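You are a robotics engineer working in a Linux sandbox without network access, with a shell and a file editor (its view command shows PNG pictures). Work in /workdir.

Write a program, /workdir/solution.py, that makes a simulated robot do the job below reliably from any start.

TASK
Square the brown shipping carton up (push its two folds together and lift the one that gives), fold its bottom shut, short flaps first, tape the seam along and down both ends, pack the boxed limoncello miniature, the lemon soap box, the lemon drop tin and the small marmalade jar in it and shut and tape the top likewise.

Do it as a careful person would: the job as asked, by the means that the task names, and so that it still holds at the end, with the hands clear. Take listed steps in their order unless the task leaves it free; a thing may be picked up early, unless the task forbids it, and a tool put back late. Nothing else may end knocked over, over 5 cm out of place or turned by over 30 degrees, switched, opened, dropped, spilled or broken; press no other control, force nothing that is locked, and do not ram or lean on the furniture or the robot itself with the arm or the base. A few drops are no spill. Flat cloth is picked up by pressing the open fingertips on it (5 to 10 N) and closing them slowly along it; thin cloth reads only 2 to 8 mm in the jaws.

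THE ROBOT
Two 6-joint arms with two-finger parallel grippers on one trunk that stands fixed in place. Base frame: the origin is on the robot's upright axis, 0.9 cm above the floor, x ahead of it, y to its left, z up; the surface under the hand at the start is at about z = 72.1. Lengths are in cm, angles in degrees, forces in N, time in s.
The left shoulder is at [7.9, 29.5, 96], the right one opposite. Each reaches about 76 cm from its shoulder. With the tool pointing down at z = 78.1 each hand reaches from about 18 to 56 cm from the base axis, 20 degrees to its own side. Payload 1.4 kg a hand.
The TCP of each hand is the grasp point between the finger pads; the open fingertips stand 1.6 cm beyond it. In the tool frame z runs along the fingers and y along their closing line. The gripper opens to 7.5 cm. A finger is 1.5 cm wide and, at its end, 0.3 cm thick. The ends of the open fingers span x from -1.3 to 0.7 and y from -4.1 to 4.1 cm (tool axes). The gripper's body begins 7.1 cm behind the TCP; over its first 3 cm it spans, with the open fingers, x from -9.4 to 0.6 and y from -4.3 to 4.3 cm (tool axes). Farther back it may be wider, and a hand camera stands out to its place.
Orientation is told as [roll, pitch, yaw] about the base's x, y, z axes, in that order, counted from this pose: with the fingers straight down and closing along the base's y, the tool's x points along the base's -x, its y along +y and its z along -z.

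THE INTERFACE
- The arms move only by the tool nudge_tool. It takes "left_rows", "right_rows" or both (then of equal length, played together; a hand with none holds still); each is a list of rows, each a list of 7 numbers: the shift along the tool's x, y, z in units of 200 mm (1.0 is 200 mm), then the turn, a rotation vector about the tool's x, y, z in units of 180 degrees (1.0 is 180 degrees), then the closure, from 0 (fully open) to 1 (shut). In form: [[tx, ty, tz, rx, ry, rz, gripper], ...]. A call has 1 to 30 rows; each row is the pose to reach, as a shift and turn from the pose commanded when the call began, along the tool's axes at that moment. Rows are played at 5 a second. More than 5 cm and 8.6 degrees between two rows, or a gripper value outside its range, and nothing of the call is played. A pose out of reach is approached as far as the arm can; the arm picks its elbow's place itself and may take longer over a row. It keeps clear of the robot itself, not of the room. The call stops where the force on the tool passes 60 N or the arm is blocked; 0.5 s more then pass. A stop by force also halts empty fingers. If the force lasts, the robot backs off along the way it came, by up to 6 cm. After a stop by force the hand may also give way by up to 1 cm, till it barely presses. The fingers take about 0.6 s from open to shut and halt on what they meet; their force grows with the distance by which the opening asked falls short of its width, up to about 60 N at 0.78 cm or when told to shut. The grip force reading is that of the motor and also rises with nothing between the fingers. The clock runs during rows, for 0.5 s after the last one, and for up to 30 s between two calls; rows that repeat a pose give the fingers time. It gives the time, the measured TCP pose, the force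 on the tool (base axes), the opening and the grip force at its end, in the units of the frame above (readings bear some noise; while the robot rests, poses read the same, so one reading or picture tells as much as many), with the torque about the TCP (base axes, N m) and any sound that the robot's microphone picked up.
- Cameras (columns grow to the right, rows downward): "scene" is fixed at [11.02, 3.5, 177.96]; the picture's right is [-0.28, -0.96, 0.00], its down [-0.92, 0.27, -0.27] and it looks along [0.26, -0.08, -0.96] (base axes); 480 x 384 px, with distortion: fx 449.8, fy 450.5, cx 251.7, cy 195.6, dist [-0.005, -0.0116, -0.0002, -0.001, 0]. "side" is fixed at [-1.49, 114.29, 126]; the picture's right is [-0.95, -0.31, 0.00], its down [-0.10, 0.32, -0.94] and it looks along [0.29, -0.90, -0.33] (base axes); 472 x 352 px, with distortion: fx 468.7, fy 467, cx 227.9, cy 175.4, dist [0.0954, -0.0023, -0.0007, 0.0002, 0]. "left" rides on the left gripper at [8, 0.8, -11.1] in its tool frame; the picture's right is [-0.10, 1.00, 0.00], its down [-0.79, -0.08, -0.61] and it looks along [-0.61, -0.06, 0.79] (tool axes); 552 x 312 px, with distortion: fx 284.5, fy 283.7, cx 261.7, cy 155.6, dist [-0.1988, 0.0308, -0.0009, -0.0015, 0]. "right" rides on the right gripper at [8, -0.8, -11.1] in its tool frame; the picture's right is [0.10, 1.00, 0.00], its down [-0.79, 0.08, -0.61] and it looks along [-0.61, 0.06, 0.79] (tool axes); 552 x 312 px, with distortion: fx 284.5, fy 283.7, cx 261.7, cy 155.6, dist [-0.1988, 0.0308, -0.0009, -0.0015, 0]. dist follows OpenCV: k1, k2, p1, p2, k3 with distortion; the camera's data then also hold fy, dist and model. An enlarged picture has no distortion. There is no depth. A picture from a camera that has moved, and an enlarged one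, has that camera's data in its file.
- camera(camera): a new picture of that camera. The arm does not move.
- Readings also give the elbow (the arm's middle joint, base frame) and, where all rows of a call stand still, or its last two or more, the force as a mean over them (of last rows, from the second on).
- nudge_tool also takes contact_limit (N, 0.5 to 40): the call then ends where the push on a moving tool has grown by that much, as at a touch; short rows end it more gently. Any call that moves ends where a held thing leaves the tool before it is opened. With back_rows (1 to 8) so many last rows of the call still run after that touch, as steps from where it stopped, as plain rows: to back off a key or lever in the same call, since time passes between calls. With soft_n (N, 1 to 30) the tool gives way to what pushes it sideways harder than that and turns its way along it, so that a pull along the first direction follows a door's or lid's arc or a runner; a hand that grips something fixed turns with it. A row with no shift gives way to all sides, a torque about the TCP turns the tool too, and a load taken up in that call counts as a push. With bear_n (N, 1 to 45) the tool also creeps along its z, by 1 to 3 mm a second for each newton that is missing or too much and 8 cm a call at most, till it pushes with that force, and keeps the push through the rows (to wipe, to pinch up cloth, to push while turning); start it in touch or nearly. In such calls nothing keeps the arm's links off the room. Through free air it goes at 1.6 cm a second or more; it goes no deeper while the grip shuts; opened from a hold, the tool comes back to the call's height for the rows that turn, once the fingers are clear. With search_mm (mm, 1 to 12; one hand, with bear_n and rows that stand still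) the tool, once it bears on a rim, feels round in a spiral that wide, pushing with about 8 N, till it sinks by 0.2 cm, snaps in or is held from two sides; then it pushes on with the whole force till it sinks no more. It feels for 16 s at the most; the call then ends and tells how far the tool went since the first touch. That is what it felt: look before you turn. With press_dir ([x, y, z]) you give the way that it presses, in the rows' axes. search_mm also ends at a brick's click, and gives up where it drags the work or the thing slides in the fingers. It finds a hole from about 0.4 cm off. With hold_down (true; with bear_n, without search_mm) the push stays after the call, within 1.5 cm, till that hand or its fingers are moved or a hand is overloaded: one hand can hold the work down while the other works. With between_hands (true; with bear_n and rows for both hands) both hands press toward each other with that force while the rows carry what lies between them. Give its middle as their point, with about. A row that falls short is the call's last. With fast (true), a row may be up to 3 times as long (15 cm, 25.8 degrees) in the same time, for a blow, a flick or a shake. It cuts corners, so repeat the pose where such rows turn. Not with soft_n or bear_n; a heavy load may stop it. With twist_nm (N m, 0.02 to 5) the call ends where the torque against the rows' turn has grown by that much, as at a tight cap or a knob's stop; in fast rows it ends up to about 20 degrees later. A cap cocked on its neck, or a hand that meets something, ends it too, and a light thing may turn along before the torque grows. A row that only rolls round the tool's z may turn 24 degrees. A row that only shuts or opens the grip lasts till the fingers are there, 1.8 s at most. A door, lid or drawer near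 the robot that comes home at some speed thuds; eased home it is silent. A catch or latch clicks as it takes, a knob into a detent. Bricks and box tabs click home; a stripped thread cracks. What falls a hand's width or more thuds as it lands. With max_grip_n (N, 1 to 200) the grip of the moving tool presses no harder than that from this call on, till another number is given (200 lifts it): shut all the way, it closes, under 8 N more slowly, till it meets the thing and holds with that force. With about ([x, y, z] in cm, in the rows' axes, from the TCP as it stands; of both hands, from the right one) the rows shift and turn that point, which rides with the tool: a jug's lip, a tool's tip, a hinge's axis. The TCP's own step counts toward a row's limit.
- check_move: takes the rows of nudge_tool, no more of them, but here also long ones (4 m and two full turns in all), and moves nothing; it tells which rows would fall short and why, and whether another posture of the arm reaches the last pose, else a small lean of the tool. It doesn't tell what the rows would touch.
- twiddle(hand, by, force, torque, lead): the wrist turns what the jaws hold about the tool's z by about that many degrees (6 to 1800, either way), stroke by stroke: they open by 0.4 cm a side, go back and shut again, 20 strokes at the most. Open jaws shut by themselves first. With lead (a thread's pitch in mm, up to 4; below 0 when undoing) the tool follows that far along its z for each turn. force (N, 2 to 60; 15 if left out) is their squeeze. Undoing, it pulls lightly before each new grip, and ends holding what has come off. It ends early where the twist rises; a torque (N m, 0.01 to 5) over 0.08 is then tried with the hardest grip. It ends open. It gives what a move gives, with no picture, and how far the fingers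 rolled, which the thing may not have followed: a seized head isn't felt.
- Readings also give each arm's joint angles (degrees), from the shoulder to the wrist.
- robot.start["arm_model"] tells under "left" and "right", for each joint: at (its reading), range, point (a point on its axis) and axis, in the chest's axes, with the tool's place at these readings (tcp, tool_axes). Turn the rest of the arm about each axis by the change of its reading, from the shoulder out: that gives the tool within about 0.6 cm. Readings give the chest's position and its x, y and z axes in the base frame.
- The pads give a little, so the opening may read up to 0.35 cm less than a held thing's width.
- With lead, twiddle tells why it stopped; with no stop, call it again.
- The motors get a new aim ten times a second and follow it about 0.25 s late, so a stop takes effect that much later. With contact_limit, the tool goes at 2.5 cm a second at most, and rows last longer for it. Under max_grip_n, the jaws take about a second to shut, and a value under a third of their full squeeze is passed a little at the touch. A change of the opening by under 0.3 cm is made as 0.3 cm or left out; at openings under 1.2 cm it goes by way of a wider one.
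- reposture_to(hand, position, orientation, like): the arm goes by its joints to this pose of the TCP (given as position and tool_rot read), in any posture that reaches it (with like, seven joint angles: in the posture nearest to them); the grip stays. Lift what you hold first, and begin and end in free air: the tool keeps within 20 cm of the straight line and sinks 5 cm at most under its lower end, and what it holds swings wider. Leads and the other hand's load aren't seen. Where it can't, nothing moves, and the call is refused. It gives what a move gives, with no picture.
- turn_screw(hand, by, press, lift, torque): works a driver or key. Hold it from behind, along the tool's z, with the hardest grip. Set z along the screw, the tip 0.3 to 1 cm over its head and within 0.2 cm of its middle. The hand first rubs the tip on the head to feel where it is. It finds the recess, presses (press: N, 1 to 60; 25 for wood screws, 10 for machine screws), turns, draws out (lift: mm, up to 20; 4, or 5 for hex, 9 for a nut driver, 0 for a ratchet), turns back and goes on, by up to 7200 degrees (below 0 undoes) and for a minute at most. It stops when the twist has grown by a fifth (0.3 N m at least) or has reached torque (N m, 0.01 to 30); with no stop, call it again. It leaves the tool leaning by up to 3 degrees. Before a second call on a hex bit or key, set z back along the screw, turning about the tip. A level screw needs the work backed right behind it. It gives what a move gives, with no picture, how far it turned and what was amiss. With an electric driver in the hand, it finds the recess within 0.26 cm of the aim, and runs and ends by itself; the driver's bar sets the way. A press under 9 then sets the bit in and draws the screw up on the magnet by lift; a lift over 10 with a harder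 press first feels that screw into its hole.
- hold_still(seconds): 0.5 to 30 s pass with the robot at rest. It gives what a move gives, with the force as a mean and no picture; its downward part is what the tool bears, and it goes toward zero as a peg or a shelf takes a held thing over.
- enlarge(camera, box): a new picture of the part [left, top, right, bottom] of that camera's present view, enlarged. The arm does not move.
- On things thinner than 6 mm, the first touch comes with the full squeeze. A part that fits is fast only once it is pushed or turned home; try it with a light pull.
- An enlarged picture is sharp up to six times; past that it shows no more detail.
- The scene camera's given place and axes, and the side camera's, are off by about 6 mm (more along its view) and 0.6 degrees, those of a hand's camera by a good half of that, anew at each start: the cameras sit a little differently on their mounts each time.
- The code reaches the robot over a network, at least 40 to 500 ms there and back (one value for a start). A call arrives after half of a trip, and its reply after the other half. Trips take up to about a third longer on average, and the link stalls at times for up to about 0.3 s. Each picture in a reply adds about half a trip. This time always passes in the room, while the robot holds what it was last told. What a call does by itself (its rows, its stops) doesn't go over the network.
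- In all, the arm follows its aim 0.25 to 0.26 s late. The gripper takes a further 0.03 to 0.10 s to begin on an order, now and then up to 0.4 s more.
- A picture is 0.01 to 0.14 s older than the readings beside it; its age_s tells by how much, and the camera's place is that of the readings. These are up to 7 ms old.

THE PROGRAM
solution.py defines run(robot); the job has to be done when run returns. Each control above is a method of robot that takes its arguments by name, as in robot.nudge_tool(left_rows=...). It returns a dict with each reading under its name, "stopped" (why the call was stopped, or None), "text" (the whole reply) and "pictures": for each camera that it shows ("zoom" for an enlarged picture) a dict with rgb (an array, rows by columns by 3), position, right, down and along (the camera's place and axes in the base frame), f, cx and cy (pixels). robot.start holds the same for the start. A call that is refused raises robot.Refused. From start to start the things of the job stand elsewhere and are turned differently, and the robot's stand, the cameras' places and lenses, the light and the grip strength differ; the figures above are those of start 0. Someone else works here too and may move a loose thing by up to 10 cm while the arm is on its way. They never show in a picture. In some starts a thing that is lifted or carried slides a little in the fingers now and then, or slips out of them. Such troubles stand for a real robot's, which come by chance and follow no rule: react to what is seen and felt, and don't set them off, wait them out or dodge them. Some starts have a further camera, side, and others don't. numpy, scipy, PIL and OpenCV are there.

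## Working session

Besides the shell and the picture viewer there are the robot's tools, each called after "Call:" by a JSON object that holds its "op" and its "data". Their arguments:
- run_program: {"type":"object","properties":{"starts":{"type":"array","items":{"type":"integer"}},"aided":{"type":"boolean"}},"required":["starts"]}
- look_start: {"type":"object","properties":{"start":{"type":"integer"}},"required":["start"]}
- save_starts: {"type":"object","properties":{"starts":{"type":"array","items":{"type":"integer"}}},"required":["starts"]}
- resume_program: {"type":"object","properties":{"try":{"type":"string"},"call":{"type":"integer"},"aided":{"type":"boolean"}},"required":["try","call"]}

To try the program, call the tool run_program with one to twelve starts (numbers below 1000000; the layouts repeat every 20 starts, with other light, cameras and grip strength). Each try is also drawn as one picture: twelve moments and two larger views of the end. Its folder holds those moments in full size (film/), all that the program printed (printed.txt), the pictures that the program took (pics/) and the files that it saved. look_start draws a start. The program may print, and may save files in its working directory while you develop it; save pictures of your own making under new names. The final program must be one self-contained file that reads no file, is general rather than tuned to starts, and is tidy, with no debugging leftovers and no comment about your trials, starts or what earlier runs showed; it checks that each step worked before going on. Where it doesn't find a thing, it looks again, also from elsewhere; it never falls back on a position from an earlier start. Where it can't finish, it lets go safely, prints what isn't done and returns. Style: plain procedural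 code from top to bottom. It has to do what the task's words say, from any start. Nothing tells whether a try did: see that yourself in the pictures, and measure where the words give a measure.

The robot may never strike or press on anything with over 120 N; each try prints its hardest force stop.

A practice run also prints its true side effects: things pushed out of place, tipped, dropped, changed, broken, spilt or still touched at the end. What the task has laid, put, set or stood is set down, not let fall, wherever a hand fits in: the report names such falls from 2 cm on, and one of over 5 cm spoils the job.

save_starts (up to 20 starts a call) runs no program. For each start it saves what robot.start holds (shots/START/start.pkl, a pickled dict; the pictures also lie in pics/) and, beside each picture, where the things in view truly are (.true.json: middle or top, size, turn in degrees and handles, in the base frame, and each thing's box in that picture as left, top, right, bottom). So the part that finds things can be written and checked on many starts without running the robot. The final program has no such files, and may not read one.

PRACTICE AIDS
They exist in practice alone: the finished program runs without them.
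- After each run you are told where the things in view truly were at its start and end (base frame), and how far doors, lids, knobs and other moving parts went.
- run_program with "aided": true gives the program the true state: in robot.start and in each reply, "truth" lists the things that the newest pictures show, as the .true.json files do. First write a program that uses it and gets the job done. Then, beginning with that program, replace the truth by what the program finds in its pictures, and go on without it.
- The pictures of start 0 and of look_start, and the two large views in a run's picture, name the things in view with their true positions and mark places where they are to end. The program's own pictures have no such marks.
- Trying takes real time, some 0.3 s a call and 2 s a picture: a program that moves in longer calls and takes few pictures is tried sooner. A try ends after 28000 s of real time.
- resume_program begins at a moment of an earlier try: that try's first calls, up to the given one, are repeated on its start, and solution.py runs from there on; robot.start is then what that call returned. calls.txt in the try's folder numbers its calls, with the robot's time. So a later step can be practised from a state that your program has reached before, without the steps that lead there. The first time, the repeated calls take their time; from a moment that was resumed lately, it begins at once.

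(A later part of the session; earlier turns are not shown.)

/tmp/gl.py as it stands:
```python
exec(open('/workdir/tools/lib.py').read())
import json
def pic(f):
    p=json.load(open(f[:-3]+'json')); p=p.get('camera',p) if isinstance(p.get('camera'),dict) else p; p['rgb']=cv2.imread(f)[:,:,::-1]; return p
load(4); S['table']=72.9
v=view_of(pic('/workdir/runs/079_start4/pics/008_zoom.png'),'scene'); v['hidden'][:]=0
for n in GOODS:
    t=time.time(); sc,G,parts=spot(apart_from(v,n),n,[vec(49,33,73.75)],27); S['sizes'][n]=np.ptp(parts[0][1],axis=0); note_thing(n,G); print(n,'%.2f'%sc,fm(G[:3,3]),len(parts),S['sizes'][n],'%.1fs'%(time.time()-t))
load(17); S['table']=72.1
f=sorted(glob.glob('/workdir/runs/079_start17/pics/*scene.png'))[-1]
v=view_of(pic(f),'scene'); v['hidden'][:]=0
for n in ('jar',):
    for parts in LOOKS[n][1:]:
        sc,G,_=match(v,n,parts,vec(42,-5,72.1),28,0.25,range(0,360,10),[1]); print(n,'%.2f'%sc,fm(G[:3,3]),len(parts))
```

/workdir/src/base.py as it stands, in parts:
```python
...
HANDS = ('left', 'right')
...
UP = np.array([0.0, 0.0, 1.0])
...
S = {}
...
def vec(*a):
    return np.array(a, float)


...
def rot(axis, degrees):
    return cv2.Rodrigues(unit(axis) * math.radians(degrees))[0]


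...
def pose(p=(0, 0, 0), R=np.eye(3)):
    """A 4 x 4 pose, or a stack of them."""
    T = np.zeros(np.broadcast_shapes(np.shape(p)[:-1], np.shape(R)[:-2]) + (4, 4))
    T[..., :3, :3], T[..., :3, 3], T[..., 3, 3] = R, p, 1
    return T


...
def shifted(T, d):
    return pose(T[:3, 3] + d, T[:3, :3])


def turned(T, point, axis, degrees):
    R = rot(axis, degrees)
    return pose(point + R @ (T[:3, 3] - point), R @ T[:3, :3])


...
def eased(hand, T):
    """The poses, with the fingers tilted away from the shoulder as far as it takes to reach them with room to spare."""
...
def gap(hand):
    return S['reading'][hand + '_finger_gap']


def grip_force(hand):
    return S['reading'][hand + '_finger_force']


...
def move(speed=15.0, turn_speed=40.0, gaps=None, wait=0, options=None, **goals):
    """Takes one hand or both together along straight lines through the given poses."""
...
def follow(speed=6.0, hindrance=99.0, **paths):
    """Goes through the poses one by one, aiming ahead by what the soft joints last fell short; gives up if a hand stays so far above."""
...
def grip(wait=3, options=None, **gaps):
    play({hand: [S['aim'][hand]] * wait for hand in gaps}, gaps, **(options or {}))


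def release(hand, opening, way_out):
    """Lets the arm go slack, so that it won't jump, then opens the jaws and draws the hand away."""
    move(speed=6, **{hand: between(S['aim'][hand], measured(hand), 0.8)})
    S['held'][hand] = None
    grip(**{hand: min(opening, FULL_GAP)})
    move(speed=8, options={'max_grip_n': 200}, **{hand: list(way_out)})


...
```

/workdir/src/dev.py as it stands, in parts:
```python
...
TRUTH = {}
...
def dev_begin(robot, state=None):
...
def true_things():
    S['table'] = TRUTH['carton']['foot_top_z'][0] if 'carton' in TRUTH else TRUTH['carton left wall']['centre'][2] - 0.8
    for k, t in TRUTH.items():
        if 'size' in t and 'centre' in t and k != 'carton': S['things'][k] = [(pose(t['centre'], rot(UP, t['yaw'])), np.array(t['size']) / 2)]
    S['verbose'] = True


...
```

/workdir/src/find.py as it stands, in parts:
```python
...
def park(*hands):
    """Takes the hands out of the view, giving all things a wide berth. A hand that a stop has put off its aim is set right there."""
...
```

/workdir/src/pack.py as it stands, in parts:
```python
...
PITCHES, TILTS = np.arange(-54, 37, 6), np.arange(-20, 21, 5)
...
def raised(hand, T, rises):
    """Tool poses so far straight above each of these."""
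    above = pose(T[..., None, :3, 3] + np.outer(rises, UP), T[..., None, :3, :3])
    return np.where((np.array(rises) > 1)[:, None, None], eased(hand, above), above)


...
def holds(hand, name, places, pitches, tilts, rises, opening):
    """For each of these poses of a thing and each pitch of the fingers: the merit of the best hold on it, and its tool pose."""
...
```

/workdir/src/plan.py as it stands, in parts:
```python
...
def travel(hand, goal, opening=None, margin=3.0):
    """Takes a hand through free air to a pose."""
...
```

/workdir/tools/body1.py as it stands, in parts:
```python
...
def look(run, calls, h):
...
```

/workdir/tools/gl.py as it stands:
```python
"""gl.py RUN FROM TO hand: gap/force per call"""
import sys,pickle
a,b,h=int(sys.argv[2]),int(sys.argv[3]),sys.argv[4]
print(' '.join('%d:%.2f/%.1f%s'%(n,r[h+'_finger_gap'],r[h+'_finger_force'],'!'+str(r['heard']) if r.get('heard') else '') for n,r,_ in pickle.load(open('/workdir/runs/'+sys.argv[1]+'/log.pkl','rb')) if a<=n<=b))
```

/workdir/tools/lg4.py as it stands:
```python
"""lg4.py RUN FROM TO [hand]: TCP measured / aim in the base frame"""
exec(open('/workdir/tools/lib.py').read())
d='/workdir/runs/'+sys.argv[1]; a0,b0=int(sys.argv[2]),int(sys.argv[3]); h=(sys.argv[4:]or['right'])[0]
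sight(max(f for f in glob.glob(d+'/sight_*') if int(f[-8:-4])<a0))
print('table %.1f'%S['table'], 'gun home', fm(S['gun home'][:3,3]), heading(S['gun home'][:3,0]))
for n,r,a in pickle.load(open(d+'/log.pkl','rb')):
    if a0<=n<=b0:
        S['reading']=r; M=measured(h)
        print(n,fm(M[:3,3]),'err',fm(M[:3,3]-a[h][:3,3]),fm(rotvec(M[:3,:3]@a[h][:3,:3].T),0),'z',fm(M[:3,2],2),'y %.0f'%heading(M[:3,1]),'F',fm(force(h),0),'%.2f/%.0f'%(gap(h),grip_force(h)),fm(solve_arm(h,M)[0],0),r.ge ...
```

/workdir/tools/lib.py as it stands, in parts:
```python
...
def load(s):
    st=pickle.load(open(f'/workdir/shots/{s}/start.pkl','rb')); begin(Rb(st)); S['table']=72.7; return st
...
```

```bash
cd /workdir && python3 tools/gl.py 107_start110 628 648 right; echo; python3 - <<'E'
import pickle,glob
for d in ('109_start112','109_start116'):
    L=pickle.load(open(f'runs/{d}/log.pkl','rb'))
    for i,(n,r,_) in enumerate(L):
        if r.get('stopped'): print(d,' '.join('%d:%.2f/%.1f%s(%.1fs)'%(L[j][0],L[j][1]['right_finger_gap'],L[j][1]['right_finger_force'],'S' if L[j][1].get('stopped') else '',L[j][1]['clock']-L[j-1][1]['clock']) for j in range(i-4,i+4)))
for f in sorted(glob.glob('runs/1[01][0-9]_*/log.pkl')):
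    if '109' in f[:9]: continue
    L=pickle.load(open(f,'rb'))
    for i,(n,r,_) in enumerate(L):
        if r.get('stopped') and 'left' in str(r['stopped']):
          for h in ('left','right'):
            if 3<L[i-1][1][h+'_finger_gap']<6 and abs(L[i-2][1][h+'_finger_gap']-L[i-3][1][h+'_finger_gap'])>0.3: print(f[5:17],' '.join('%d:%.2f/%.1f%s(%.1fs)'%(L[j][0],L[j][1][h+'_finger_gap'],L[j][1][h+'_finger_force'],'S' if L[j][1].get('stopped') else '',L[j][1]['clock']-L[j-1][1]['clock']) for j in range(i-3,i+4)))
E
```

```text
628:4.40/0.0 629:3.91/0.1 630:4.40/0.1 631:3.79/0.1 632:4.30/0.0 633:3.79/0.2 634:4.30/0.0 635:3.71/0.0 636:4.21/0.0 637:3.72/0.6 638:4.21/0.0 639:3.61/11.3 640:3.61/11.6 641:4.12/0.0 642:3.54/0.0!crack 643:3.54/0.0 644:4.05/0.1 645:3.54/0.0 646:4.05/0.1 647:3.44/0.0 648:3.21/2.9

109_start112 47:5.17/0.0(0.9s) 48:5.68/0.1(1.1s) 49:5.11/1.0(1.1s) 50:5.59/0.1(1.0s) 51:5.01/50.5S(1.3s) 52:5.01/50.3(1.3s) 53:5.52/0.1(1.1s) 54:5.08/6.2(1.9s)
109_start116 179:7.52/0.0(1.6s) 180:7.52/0.1(1.1s) 181:5.40/0.4(2.1s) 182:4.72/0.1(1.2s) 183:4.08/13.7S(1.7s) 184:4.08/13.1S(1.1s) 185:4.08/12.8(1.7s) 186:4.08/7.2(1.4s)
109_start116 180:7.52/0.1(1.1s) 181:5.40/0.4(2.1s) 182:4.72/0.1(1.2s) 183:4.08/13.7S(1.7s) 184:4.08/13.1S(1.1s) 185:4.08/12.8(1.7s) 186:4.08/7.2(1.4s) 187:5.40/0.1(1.1s)
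107_start107 699:5.71/0.1(1.0s) 700:5.10/0.9(1.1s) 701:5.60/0.1(1.2s) 702:5.01/57.0S(2.0s) 703:5.01/56.6(1.5s) 704:5.52/0.0(1.2s) 705:5.10/6.9(1.8s)
107_start109 698:5.42/0.0(0.8s) 699:4.85/49.3(0.9s) 700:5.35/0.2(0.9s) 701:4.82/50.1S(2.0s) 702:4.82/49.4(1.2s) 703:4.87/7.7(1.2s) 704:4.87/7.8(1.8s)
107_start110 636:4.21/0.0(1.0s) 637:3.72/0.6(5.8s) 638:4.21/0.0(1.0s) 639:3.61/11.3S(1.2s) 640:3.61/11.6(1.5s) 641:4.12/0.0(1.1s) 642:3.54/0.0S(2.0s)
107_start113 657:5.74/0.0(1.3s) 658:5.15/1.3(1.1s) 659:5.66/0.1(1.3s) 660:5.10/50.7S(1.8s) 661:5.10/50.7(1.5s) 662:5.60/0.0(1.6s) 663:5.15/5.9(1.7s)
110_start128 537:4.52/0.0(1.2s) 538:4.12/0.0(1.0s) 539:4.52/0.2(1.5s) 540:3.96/3.4S(1.2s) 541:3.96/3.2(1.3s) 542:3.96/3.0(1.2s) 543:3.96/3.6(1.9s)
110_start131 806:5.40/0.0(1.0s) 807:4.83/8.2(1.0s) 808:4.83/7.7(1.2s) 809:2.05/0.1S(3.1s) 810:0.00/0.0(2.1s) 811:0.00/0.1(0.9s) 812:6.22/0.1(1.5s)
110_start137 584:5.40/1.8(2.1s) 585:4.86/1.8(0.8s) 586:4.45/5.8(1.6s) 587:1.52/0.1S(2.8s) 588:0.08/0.1(2.1s) 589:0.08/0.0(0.8s) 590:4.98/0.2(1.5s)
116_start149 644:3.78/0.3(1.1s) 645:4.26/0.1(1.3s) 646:3.70/1.8(1.1s) 647:3.53/13.0S(1.3s) 648:3.15/4.4(2.4s) 649:3.15/4.6(2.1s) 650:3.15/4.1(3.5s)
116_start154 657:7.51/0.0(1.2s) 658:4.89/15.5(4.3s) 659:4.89/14.9(2.2s) 660:2.57/0.0S(3.7s) 661:0.00/18.9(2.5s) 662:0.00/19.2(1.3s) 663:6.45/0.0(2.0s)
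116_start155 662:5.69/0.1(1.3s) 663:5.15/3.4(0.9s) 664:5.15/3.6(1.2s) 665:2.39/0.2S(3.1s) 666:0.00/0.1(2.1s) 667:0.00/0.0(0.8s) 668:6.23/0.0(1.6s)
116_start155 783:7.51/0.1(0.7s) 784:5.83/7.7(3.1s) 785:5.83/7.2(1.9s) 786:3.31/0.0S(3.5s) 787:0.07/0.0(2.1s) 788:0.07/0.0(0.9s) 789:6.82/0.1(1.6s)
```

```bash
cd /workdir && for r in 080_start2 083_start14 096_start2; do echo == $r; grep -B1 -A1 crack runs/$r/log.txt | cut -c1-200; sed -n '/^def transfer/,/^def /p;/^def squeeze/,/^def /p' runs/$r/solution.py | grep -E "grip\(|max_grip|for opening" | cut -c1-170; done; python3 - <<'E'
import pickle,glob
for f in sorted(glob.glob('runs/0[5-9][0-9]_*/log.txt')+glob.glob('runs/0[5-9][0-9]_*/printed.txt')):
    L=open(f).read().split('\n')
    o=[L[j].split('grip ')[1].split(' ')[0] for i,l in enumerate(L) if 'close limoncello' in l or ('limoncello' in l and 'take' in l) for j in range(i+1,min(i+2,len(L))) if 'grip ' in L[j]]
    if o: print(f[5:17],o,end='; ')
E
python3 - <<'E'
import json,glob
for f in sorted(glob.glob('/workdir/shots/*/pics/*scene.true.json')+glob.glob('/workdir/shots/*/*scene*.true.json'))[:20]:
    j=json.load(open(f)); j=j if isinstance(j,list) else j.get('things') or list(j.values())[0]
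    print([t['size'] for t in j if 'limoncello' in t['name'] or 'soap' in t['name']],end=' ')
E
```

```text
== 080_start2
   close limoncello 0.73 (-0.2 0.1) 0
   [462] heard: crack
   grip 3.24 at r (0.09 -0.11 0.82)(3 0 1) gap 3.26 at r (0.00 0.02 1.39)(-2 -4 2)
    grip(wait=7, options={'max_grip_n': GOODS_GRIP}, **{hand: 0})
== 083_start14
   close limoncello 0.76 (-0.2 -0.1) 0
   [488] heard: crack
   grip 3.57 at l (-0.66 0.08 0.74)(0 0 1) gap 3.57 at l (-0.65 0.15 0.85)(-1 1 -0)
    grip(wait=7, options={'max_grip_n': GRIPS[name]}, **{hand: 0})
== 096_start2
   close limoncello 0.75 (0.2 0.1) 3
   [492] heard: crack | stopped in row 1 (right hand): the held thing left the tool; the commanded pose is now the measured one
   grip 3.70/3 at r (-0.34 -0.45 1.28)(0 -1 1)    [515] stopped in row 6 (right hand): the held thing left the tool; the commanded pose is now the measured one
    for opening in np.arange(1.11 * width, 0.9 * width, -0.055):
        grip(1, **{hand: opening + 0.55})
        grip(1, **{hand: opening})
    grip(options={'max_grip_n': float(np.clip(grip_force(hand) + 1, 4, 7.5))}, **{hand: 0})
        grip(wait=7, options={'max_grip_n': 12}, **{hand: 0})
079_start17/ ['3.81', '3.77']; 080_start0/l ['3.85', '3.81']; 080_start11/ ['3.51', '3.46']; 080_start19/ ['3.58', '3.56']; 080_start2/l ['3.19']; 080_start5/l ['3.78', '3.78']; 080_start7/l ['3.79', '3.79']; 083_start10/ ['3.64', '3.60', '3.64']; 083_start13/ ['3.93', '3.98']; 083_start14/ ['3.58', '3.57']; 083_start15/ ['3.89', '3.89']; 083_start16/ ['3.83', '4.68', '4.39']; 083_start17/ ['3.81', '3.77']; 083_start2/l ['4.34']; 083_start6/l ['3.85', '3.81']; 083_start8/l ['3.88', '3.88']; 095_start0/l ['3.81/5', '3.82/5']; 095_start9/l ['3.66/4', '3.66/4']; 096_start2/l ['3.29/5', '2.95/3']; 098_start7/l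 ['3.82/6', '3.82/5']; 099_start10/ ['3.71/4', '3.71/4']; 099_start13/ ['4.11/5']; 099_start14/ ['3.92/4', '3.92/5']; 099_start16/ ['3.87/5']; 099_start18/ ['3.55/5']; 099_start19/ ['3.59/7', '3.59/8']; [[11.6, 3.8, 3.8], [8.1, 5.1, 3.0]] [[12.2, 4.0, 4.0], [8.5, 5.3, 3.2]] [[11.2, 3.7, 3.7], [7.8, 4.9, 2.9]] [[10.7, 3.5, 3.5], [7.4, 4.7, 2.8]] [[11.5, 3.8, 3.8], [8.0, 5.0, 3.0]] [[11.8, 3.9, 3.9], [8.2, 5.1, 3.1]] [[12.0, 4.0, 4.0], [8.3, 5.2, 3.1]] [[11.9, 3.9, 3.9], [8.3, 5.2, 3.1]] [[11.7, 3.9, 3.9], [8.1, 5.1, 3.0]] [[12.1, 4.0, 4.0], [8.4, 5.3, 3.2]] [[10.7, 3.6, 3.6], [7.5, 4.7, 2.8]] [[11.0, 3.6, 3.6], [7.6, 4.8, 2.9]] [[11.7, 3.9, 3.9], [8.2, 5.1, 3.1]] [[11.6, 3.8, 3.8], [8.1, 5.1, 3.0]] [[12.2, 4.0, 4.0], [8.5, 5.3, 3.2]] [[11.7, 3.9, 3.9], [8.2, 5.1, 3.1]] [[10.9, 3.6, 3.6], [7.6, 4.7, 2.8]] [[10.9, 3.6, 3.6], [7.6, 4.7, 2.8]] [[11.5, 3.8, 3.8], [8.0, 5.0, 3.0]] [[11.8, 3.9, 3.9], [8.2, 5.1, 3.1]] 
```

```bash
cd /workdir && sed -n '/^\[747\]/,$p' runs/116_start155/log.txt | cut -c1-200 | head -36; python3 tools/lg4.py 116_start155 800 850 | cut -c1-190 | head -60
```

```text
[747] pack_thing: (43 -28 -80) a87  sh0.61 | a88 
   jar right take 1.9 put 0.8 pitch -12
   close jar 0.79 (0.3 0.8) 7
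   grip 4.84/9 at r (0.15 0.39 0.82)(-0 1 0) gap 4.84 at r (-0.36 -0.11 1.25)(-1 -1 -1)
   true jar (42.2 -29.6 71.8) in carton (1.1 -4.9 1.2) tilt 4 age 0
[775] pack_thing: (43 -28 -80) a87  sh0.61 | a88 
   tin right take -11.1 put -9.3 pitch -54
   tin left take 0.8 put 1.0 pitch -30
   tin right take -11.1 put -4.1 pitch -54
   close tin 0.78 (0.2 0.2) 3
   grip 5.83/8 at l (-0.02 0.06 0.09)(1 -0 0)    [786] stopped in row 10 (left hand): the held thing left the tool; the commanded pose is now the measured one
   seek tin scene 0.07 (28.2 15.5 71.4) 104 0.0 9
   seek tin left 0.10 (37.0 12.0 71.4) 169 2.0 2
   seek tin left 0.30 (75.3 -15.6 71.4) -49 0.0 2
   seek tin left 0.11 (28.0 5.7 71.4) 13 0.0 1
   seek tin right 0.10 (37.1 18.0 71.4) 10 1.0 1
   seek tin right 0.14 (26.4 0.7 71.4) 7 0.0 1
   seek tin right 0.19 (66.0 5.5 71.4) 89 0.0 9
Trouble: the tin is not to be seen
   FAILED [813] seek:1103 < see_thing:1108 < find_fallen:2360 < pack_thing:2387 < pack_goods:2402
[821] take_stock: (43 -28 -80) a88 (1 -28 -1 -29) sh0.65 | a88 bt=-1 ft=1 lt=-28 rt=-27
[822] pack_thing: (43 -28 -80) a88  sh0.66 | a88 
   seek tin scene 0.14 (51.6 8.1 71.4) -16 0.0 9
   seek tin left 0.11 (65.6 5.1 71.4) 71 0.0 9
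   seek tin left 0.20 (51.9 13.9 71.4) -4 0.0 9
   seek tin left 0.15 (55.0 12.2 71.4) 11 0.0 2
   seek tin right 0.14 (66.5 5.0 71.4) 89 0.0 9
   seek tin right 0.08 (63.3 5.6 71.4) 14 0.0 1
   seek tin right 0.17 (65.9 5.5 71.4) 89 0.0 9
Trouble: the tin is not to be seen
   FAILED [844] seek:1103 < see_thing:1108 < pack_thing:2374 < pack_goods:2402
[852] take_stock: (43 -28 -80) a88 (1 -28 -1 -29) sh0.66 | a88 bt=-1 ft=1 lt=-28 rt=-27
[853] pack_thing: (43 -28 -80) a88  sh0.66 | a88 
   seek tin scene 0.14 (51.7 8.3 71.4) -10 0.0 9
   seek tin left 0.11 (65.6 5.1 71.4) 71 0.0 9
   seek tin left 0.20 (51.9 13.8 71.4) -4 0.0 9
table 71.4 gun home (60.5 -51.0 71.4) -7.800000000335218
800 (28.1 -40.7 118.7) err (0.3 -0.0 -0.0) (0 0 0) z (0.69 -0.32 -0.64) y 65 F (-0 -0 -1) 6.05/0 (-25 -24 85 70 90 0) 
801 (28.1 -40.7 118.7) err (0.3 -0.0 -0.0) (0 0 0) z (0.69 -0.32 -0.64) y 65 F (1 0 -1) 6.05/0 (-25 -24 85 70 90 0) 
803 (28.1 -40.6 118.7) err (0.3 -0.0 -0.0) (0 0 0) z (0.69 -0.32 -0.64) y 65 F (0 0 -1) 6.05/0 (-25 -24 85 70 90 0) 
804 (45.4 -1.7 90.7) err (0.2 0.0 0.2) (0 -0 -0) z (0.64 -0.01 -0.76) y -129 F (-1 -4 -0) 7.51/0 (50 30 99 22 120 -91) 
805 (45.4 -1.7 90.7) err (0.2 0.0 0.2) (0 -0 -0) z (0.64 -0.01 -0.76) y -129 F (0 -0 1) 7.51/0 (50 30 99 22 120 -91) 
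807 (43.2 3.7 82.9) err (0.2 -0.2 0.1) (0 0 0) z (0.72 -0.38 -0.58) y -146 F (-2 -4 -0) 7.51/0 (60 68 56 52 145 -51) 
808 (43.2 3.7 82.9) err (0.2 -0.2 0.1) (0 0 0) z (0.72 -0.38 -0.58) y -146 F (-2 -3 1) 7.51/0 (60 68 56 52 145 -51) 
810 (42.2 -0.4 89.4) err (0.2 -0.0 -0.2) (-0 0 0) z (-0.10 0.27 -0.96) y 76 F (8 4 2) 7.51/0 (30 54 48 75 74 44) 
811 (42.2 -0.4 89.4) err (0.2 -0.0 -0.3) (-0 0 0) z (-0.10 0.27 -0.96) y 76 F (2 2 -0) 7.51/0 (30 54 48 75 74 44) 
813 (28.2 -40.7 118.8) err (0.4 -0.1 0.1) (0 0 -0) z (0.69 -0.32 -0.64) y 65 F (0 -0 -0) 7.51/0 (-25 -24 84 70 90 0) 
815 (28.2 -40.7 118.8) err (0.4 -0.1 0.1) (0 0 -0) z (0.69 -0.32 -0.64) y 65 F (1 -0 1) 7.51/0 (-25 -24 84 70 90 0) 
816 (28.2 -40.7 118.8) err (0.4 -0.1 0.1) (0 0 -0) z (0.69 -0.32 -0.64) y 65 F (1 0 2) 7.51/0 (-25 -24 84 70 90 0) 
817 (28.2 -40.7 118.8) err (0.4 -0.1 0.1) (0 0 -0) z (0.69 -0.32 -0.64) y 65 F (1 -0 0) 7.51/0 (-25 -24 84 70 90 0) 
818 (28.4 -40.7 118.7) err (0.2 -0.1 -0.1) (0 0 0) z (0.69 -0.32 -0.65) y 65 F (0 -1 -1) 7.51/0 (-25 -24 84 70 90 0) 
819 (28.4 -40.7 118.7) err (0.2 -0.1 -0.1) (0 0 0) z (0.69 -0.32 -0.65) y 65 F (0 -0 -1) 7.51/0 (-25 -24 84 70 90 0) 
820 (28.4 -40.7 118.7) err (0.2 -0.0 -0.1) (0 0 0) z (0.69 -0.32 -0.65) y 65 F (-2 -0 -1) 7.51/0 (-25 -24 84 70 90 0) 
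824 (28.4 -40.7 118.7) err (0.2 -0.0 -0.1) (0 0 0) z (0.69 -0.32 -0.65) y 65 F (-1 -1 -1) 7.51/0 (-25 -24 84 70 90 0) 
825 (28.4 -40.7 118.7) err (0.2 -0.0 -0.1) (0 0 0) z (0.69 -0.32 -0.65) y 65 F (-0 -0 -1) 7.51/0 (-25 -24 84 70 90 0) 
827 (28.4 -40.7 118.7) err (0.2 -0.0 -0.1) (0 0 0) z (0.69 -0.32 -0.65) y 65 F (-1 0 -2) 7.51/0 (-25 -24 84 70 90 0) 
828 (28.4 -40.7 118.7) err (0.2 -0.0 -0.1) (0 0 0) z (0.69 -0.32 -0.65) y 65 F (0 -1 -1) 7.51/0 (-25 -24 84 70 90 0) 
829 (28.4 -40.7 118.7) err (0.2 -0.0 -0.1) (0 0 0) z (0.69 -0.32 -0.65) y 65 F (-1 -2 -1) 7.51/0 (-25 -24 84 70 90 0) 
831 (28.4 -40.7 118.7) err (0.2 -0.0 -0.1) (0 0 0) z (0.69 -0.32 -0.65) y 65 F (0 -0 -2) 7.51/0 (-25 -24 84 70 90 0) 
832 (28.4 -40.7 118.7) err (0.2 -0.0 -0.1) (0 0 0) z (0.69 -0.32 -0.65) y 65 F (-1 1 -1) 7.51/0 (-25 -24 84 70 90 0) 
834 (28.4 -40.7 118.7) err (0.2 -0.0 -0.1) (0 0 0) z (0.69 -0.32 -0.65) y 65 F (-0 -1 -1) 7.51/0 (-25 -24 84 70 90 0) 
835 (45.4 -1.7 90.7) err (0.2 0.0 0.2) (0 0 -0) z (0.64 -0.01 -0.77) y -129 F (-0 -1 1) 7.51/0 (50 31 99 23 119 -91) 
836 (45.4 -1.7 90.7) err (0.2 0.0 0.2) (0 0 -0) z (0.64 -0.01 -0.77) y -129 F (0 -2 0) 7.51/0 (50 31 99 23 119 -91) 
838 (43.2 3.9 82.9) err (0.2 0.0 0.1) (0 0 0) z (0.72 -0.38 -0.58) y -146 F (-3 -8 2) 7.51/0 (60 69 54 54 145 -51) 
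839 (43.2 3.9 82.9) err (0.2 0.0 0.2) (0 0 0) z (0.72 -0.38 -0.58) y -146 F (-0 -3 1) 7.51/0 (60 69 54 54 145 -51) 
841 (42.2 -0.4 89.1) err (0.1 0.0 -0.6) (-1 0 0) z (-0.10 0.26 -0.96) y 76 F (2 1 -0) 7.51/0 (30 55 48 74 74 44) 
842 (42.2 -0.4 89.1) err (0.1 0.0 -0.6) (-1 0 0) z (-0.10 0.26 -0.96) y 76 F (2 1 -1) 7.51/0 (30 55 48 74 74 44) 
844 (28.3 -40.6 118.9) err (0.5 -0.0 0.2) (0 -0 -0) z (0.69 -0.32 -0.64) y 65 F (1 1 0) 7.51/0 (-25 -24 84 70 90 0) 
846 (28.3 -40.6 118.9) err (0.5 -0.0 0.2) (0 -0 -0) z (0.69 -0.32 -0.64) y 65 F (0 -0 2) 7.51/0 (-25 -24 84 70 90 0) 
847 (28.3 -40.6 118.9) err (0.5 -0.0 0.2) (0 -0 -0) z (0.69 -0.32 -0.64) y 65 F (1 0 1) 7.51/0 (-25 -24 84 70 90 0) 
848 (28.3 -40.6 118.9) err (0.5 -0.0 0.2) (0 -0 -0) z (0.69 -0.32 -0.64) y 65 F (1 1 2) 7.51/0 (-25 -24 84 70 90 0) 
849 (28.4 -40.6 118.8) err (0.2 0.1 0.0) (0 0 0) z (0.69 -0.32 -0.64) y 65 F (-1 -0 -1) 7.51/0 (-24 -24 84 70 90 1) 
850 (28.4 -40.6 118.8) err (0.2 0.0 -0.0) (0 0 0) z (0.69 -0.32 -0.64) y 65 F (-1 -0 -0) 7.51/0 (-24 -24 84 70 90 1) 
```

```bash
cd /workdir && cat > exp/g4.py <<'E'
#use base plan see spot find survey square handle tape close pack main dev
SEE_LEGS = False
def run(robot):
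    robot = dev_begin(robot); S['verbose'] = 0; park(*HANDS); look(); true_things(); S['verbose'] = 0
    import io, contextlib
    name = 'boxed limoncello miniature'; rng = np.random.default_rng(1)
    t = TRUTH[name]; size = np.array(t['size']); G = pose(np.array(t['centre']) - size[2] / 2 * UP, rot(UP, t['yaw'] + 90 * (size[1] > size[0])))
    S['sizes'][name] = vec(size[:2].max(), size[:2].min(), size[2]); S['poses'][name] = G; width = size[:2].min()
    ways = [(h, *holds(h, name, [G], PITCHES, TILTS, (0, 3, 7), 6)) for h in HANDS]
    hand, m, T = max(((h, np.minimum(m[0], 0) - np.abs(PITCHES - 6) / 40 + 0.5 * (h == 'right'), T) for h, m, T in ways), key=lambda x: x[1].max())
    start = shifted(T[0, m.argmax()], 0.5 * UP); print(hand, width, PITCHES[m.argmax()])
    travel(hand, eased(hand, shifted(start, 7 * UP)), 6.5)
    follow(**{hand: raised(hand, start, (6, 3.5, 0, 0))}); A = S['aim'][hand]; rows = []; touch = width + 0.1
    st = lambda: '%.2f/%.1f%s' % (gap(hand), grip_force(hand), 'C' * ('crack' in S.pop('heard', '')))
    for i in range(30):
        with contextlib.redirect_stdout(io.StringIO()):
            B = turned(turned(A, A[:3, 3], UP, rng.uniform(-3, 3)), A[:3, 3], G[:3, 0], rng.uniform(-6, 6))
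            move(gaps={hand: width + 1.5}, options={'max_grip_n': 200}, **{hand: B}); o = []
            for opening in np.arange(width + 0.42 + rng.uniform(0, 0.07), 0.85 * width, -0.06):
                grip(1, {'max_grip_n': 4.5}, **{hand: opening + 0.55}); c = S['robot'].n
                grip(1, **{hand: opening})
                if grip_force(hand) > 0.7: o.append('%.2f:' % opening + st() + 'S' * (S['robot'].n - c > 1))
                if grip_force(hand) > 3.3: break
            if i % 2: grip(**{hand: 0}); o.append('>' + st())
            move(speed=8, **{hand: shifted(B, 2 * UP)}); o.append('^' + st())
            move(speed=8, **{hand: B})
        rows.append(' '.join(o)); open('log.txt', 'w').write('\n'.join(rows) + '\n')
    release(hand, 6, raised(hand, start, (3, 7))); park(hand)
E
python3 tools/build.py exp/g4.py; for s in 159 149 142; do echo "== $s"; grep -E -B3 -A3 'Trouble: (the tape d|a hand)' runs/116_start$s/log.txt | cut -c1-260; done; grep -h -E '^   (tape|seam)' runs/116_start*/log.txt | paste - - | cut -c1-120
```

```text
== 159
   [472] heard: snap
   tape 3 0 0 True 26 6.3
[487] tape_end: (44 -17 -41) a92  sh0.59 WIDE4 | a91 bb=53 fb=51
Trouble: the tape does not hold the bottom shut
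   FAILED [487] tape_end:2193
[495] take_stock: (44 -17 -41) a92  sh0.57 | a91 bb=53 fb=51
   seam (0.0 0.0 -0.0 0.0 -0.2 -0.2 -0.0 0.0 -0.0)
--
   [1229] heard: snap
   tape 3 0 0 True 26 6.3
[1242] tape_end: (49 -12 -39) a90  sh0.71 | a90 
Trouble: the tape does not hold the top shut
   FAILED [1242] tape_end:2193
[1250] take_stock: (49 -12 -39) a90  sh0.72 | a90 
   seam (0.6 0.6 0.7 0.6 0.7 0.7 0.7 0.7 0.0)
== 149
   squaring place (44 -12 -110) 5.7 room 1.2; now (33 -10 -60) -25.9
   drag left right (44 -12 -110)
   [34] stopped in row 7 (left hand): the force on the tool passed its limit at 60 N (the readings are from after the stop); the commanded pose is now the measured one
Trouble: a hand met something
   FAILED [34] play:370 < move:391 < feel_along:1327 < place_flat_carton:1347 < get_ready:2412
   bearings left (2.3 2.4)
   squaring place (44 -12 -110) 5.7 room 1.2; now (33 -10 -61) -24.3
== 142
   squaring place (46 -28 -116) 6.2 room 3.1; now (36 -29 -95) -6.0
   drag left right (46 -28 -116)
   [24] stopped in row 3 (left hand): the arm was blocked (hand on something outside); the commanded pose is now the measured one
Trouble: a hand met something
   FAILED [24] play:370 < move:391 < feel_along:1327 < place_flat_carton:1347 < get_ready:2412
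   bearings left (1.2 3.7)
   squaring place (40 -24 -128) 3.8 room 2.0; now (40 -30 -95) -7.6
   tape 4 9 3 True 26 6.3	   seam (0.6 0.5 0.5 0.5 0.5 0.5 0.5 0.4 0.4)
   tape 5 9 3 True 26 6.3	   seam (0.5 0.5 0.5 0.4 0.4 0.4 0.4 0.3 0.3)
   tape 4 9 3 True 26 6.3	   seam (0.6 0.6 0.6 0.6 0.6 0.6 0.6 0.5 0.5)
   tape 5 9 2 True 26 6.3	   seam (0.6 0.6 0.5 0.5 0.5 0.5 0.5 0.5 0.5)
   tape 4 9 3 True 26 6.3	   seam (0.7 0.7 0.7 0.7 0.7 0.7 0.7 0.7 0.7)
   tape 4 10 2 True 26 6.3	   seam (0.6 0.6 0.6 0.7 0.7 0.7 0.7 0.7 0.7)
   tape 4 9 3 True 26 6.3	   seam (0.7 0.7 0.7 0.7 0.7 0.7 0.7 0.7 0.6)
   tape 4 9 3 True 26 6.3	   seam (0.7 0.7 0.7 0.7 0.6 0.6 0.6 0.6 0.5)
   tape 4 9 3 True 26 6.3	   seam (0.5 0.6 0.6 0.6 0.6 0.6 0.6 0.6 0.6)
   tape 5 9 2 True 26 6.3	   seam (0.4 0.5 0.5 0.5 0.5 0.6 0.6 0.6 0.6)
   tape 4 9 2 True 26 6.3	   seam (0.6 0.6 0.6 0.6 0.6 0.6 0.5 0.5 0.5)
   tape 4 9 3 True 26 6.3	   seam (0.6 0.6 0.6 0.5 0.5 0.5 0.5 0.5 0.4)
   tape 4 9 3 True 26 6.3	   seam (0.9 0.9 0.9 1.0 0.9 1.0 1.0 1.0 1.0)
   tape 4 9 3 True 26 6.3	   seam (0.1 0.2 0.2 0.3 0.3 0.4 0.4 0.5 0.5)
   tape 4 9 3 True 26 6.3	   seam (0.1 0.2 0.2 0.3 0.3 0.4 0.4 0.5 0.5)
   tape 4 9 3 True 26 6.3	   seam (0.6 0.6 0.6 0.6 0.6 0.6 0.6 0.6 0.6)
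   tape 5 9 3 True 26 6.3	   seam (0.5 0.5 0.6 0.6 0.6 0.6 0.6 0.6 0.5)
   tape 3 0 0 True 26 6.3	   seam (0.0 0.0 -0.0 0.0 -0.2 -0.2 -0.0 0.0 -0.0)
   tape 3 9 3 True 26 6.3	   seam (0.6 0.6 0.6 0.7 0.7 0.7 0.7 0.7 0.7)
   tape 3 0 0 True 26 6.3	   seam (0.6 0.6 0.7 0.6 0.7 0.7 0.7 0.7 0.0)
   tape 4 9 3 True 26 6.3	   seam (0.6 0.6 0.7 0.7 0.7 0.7 0.7 0.7 0.7)
```

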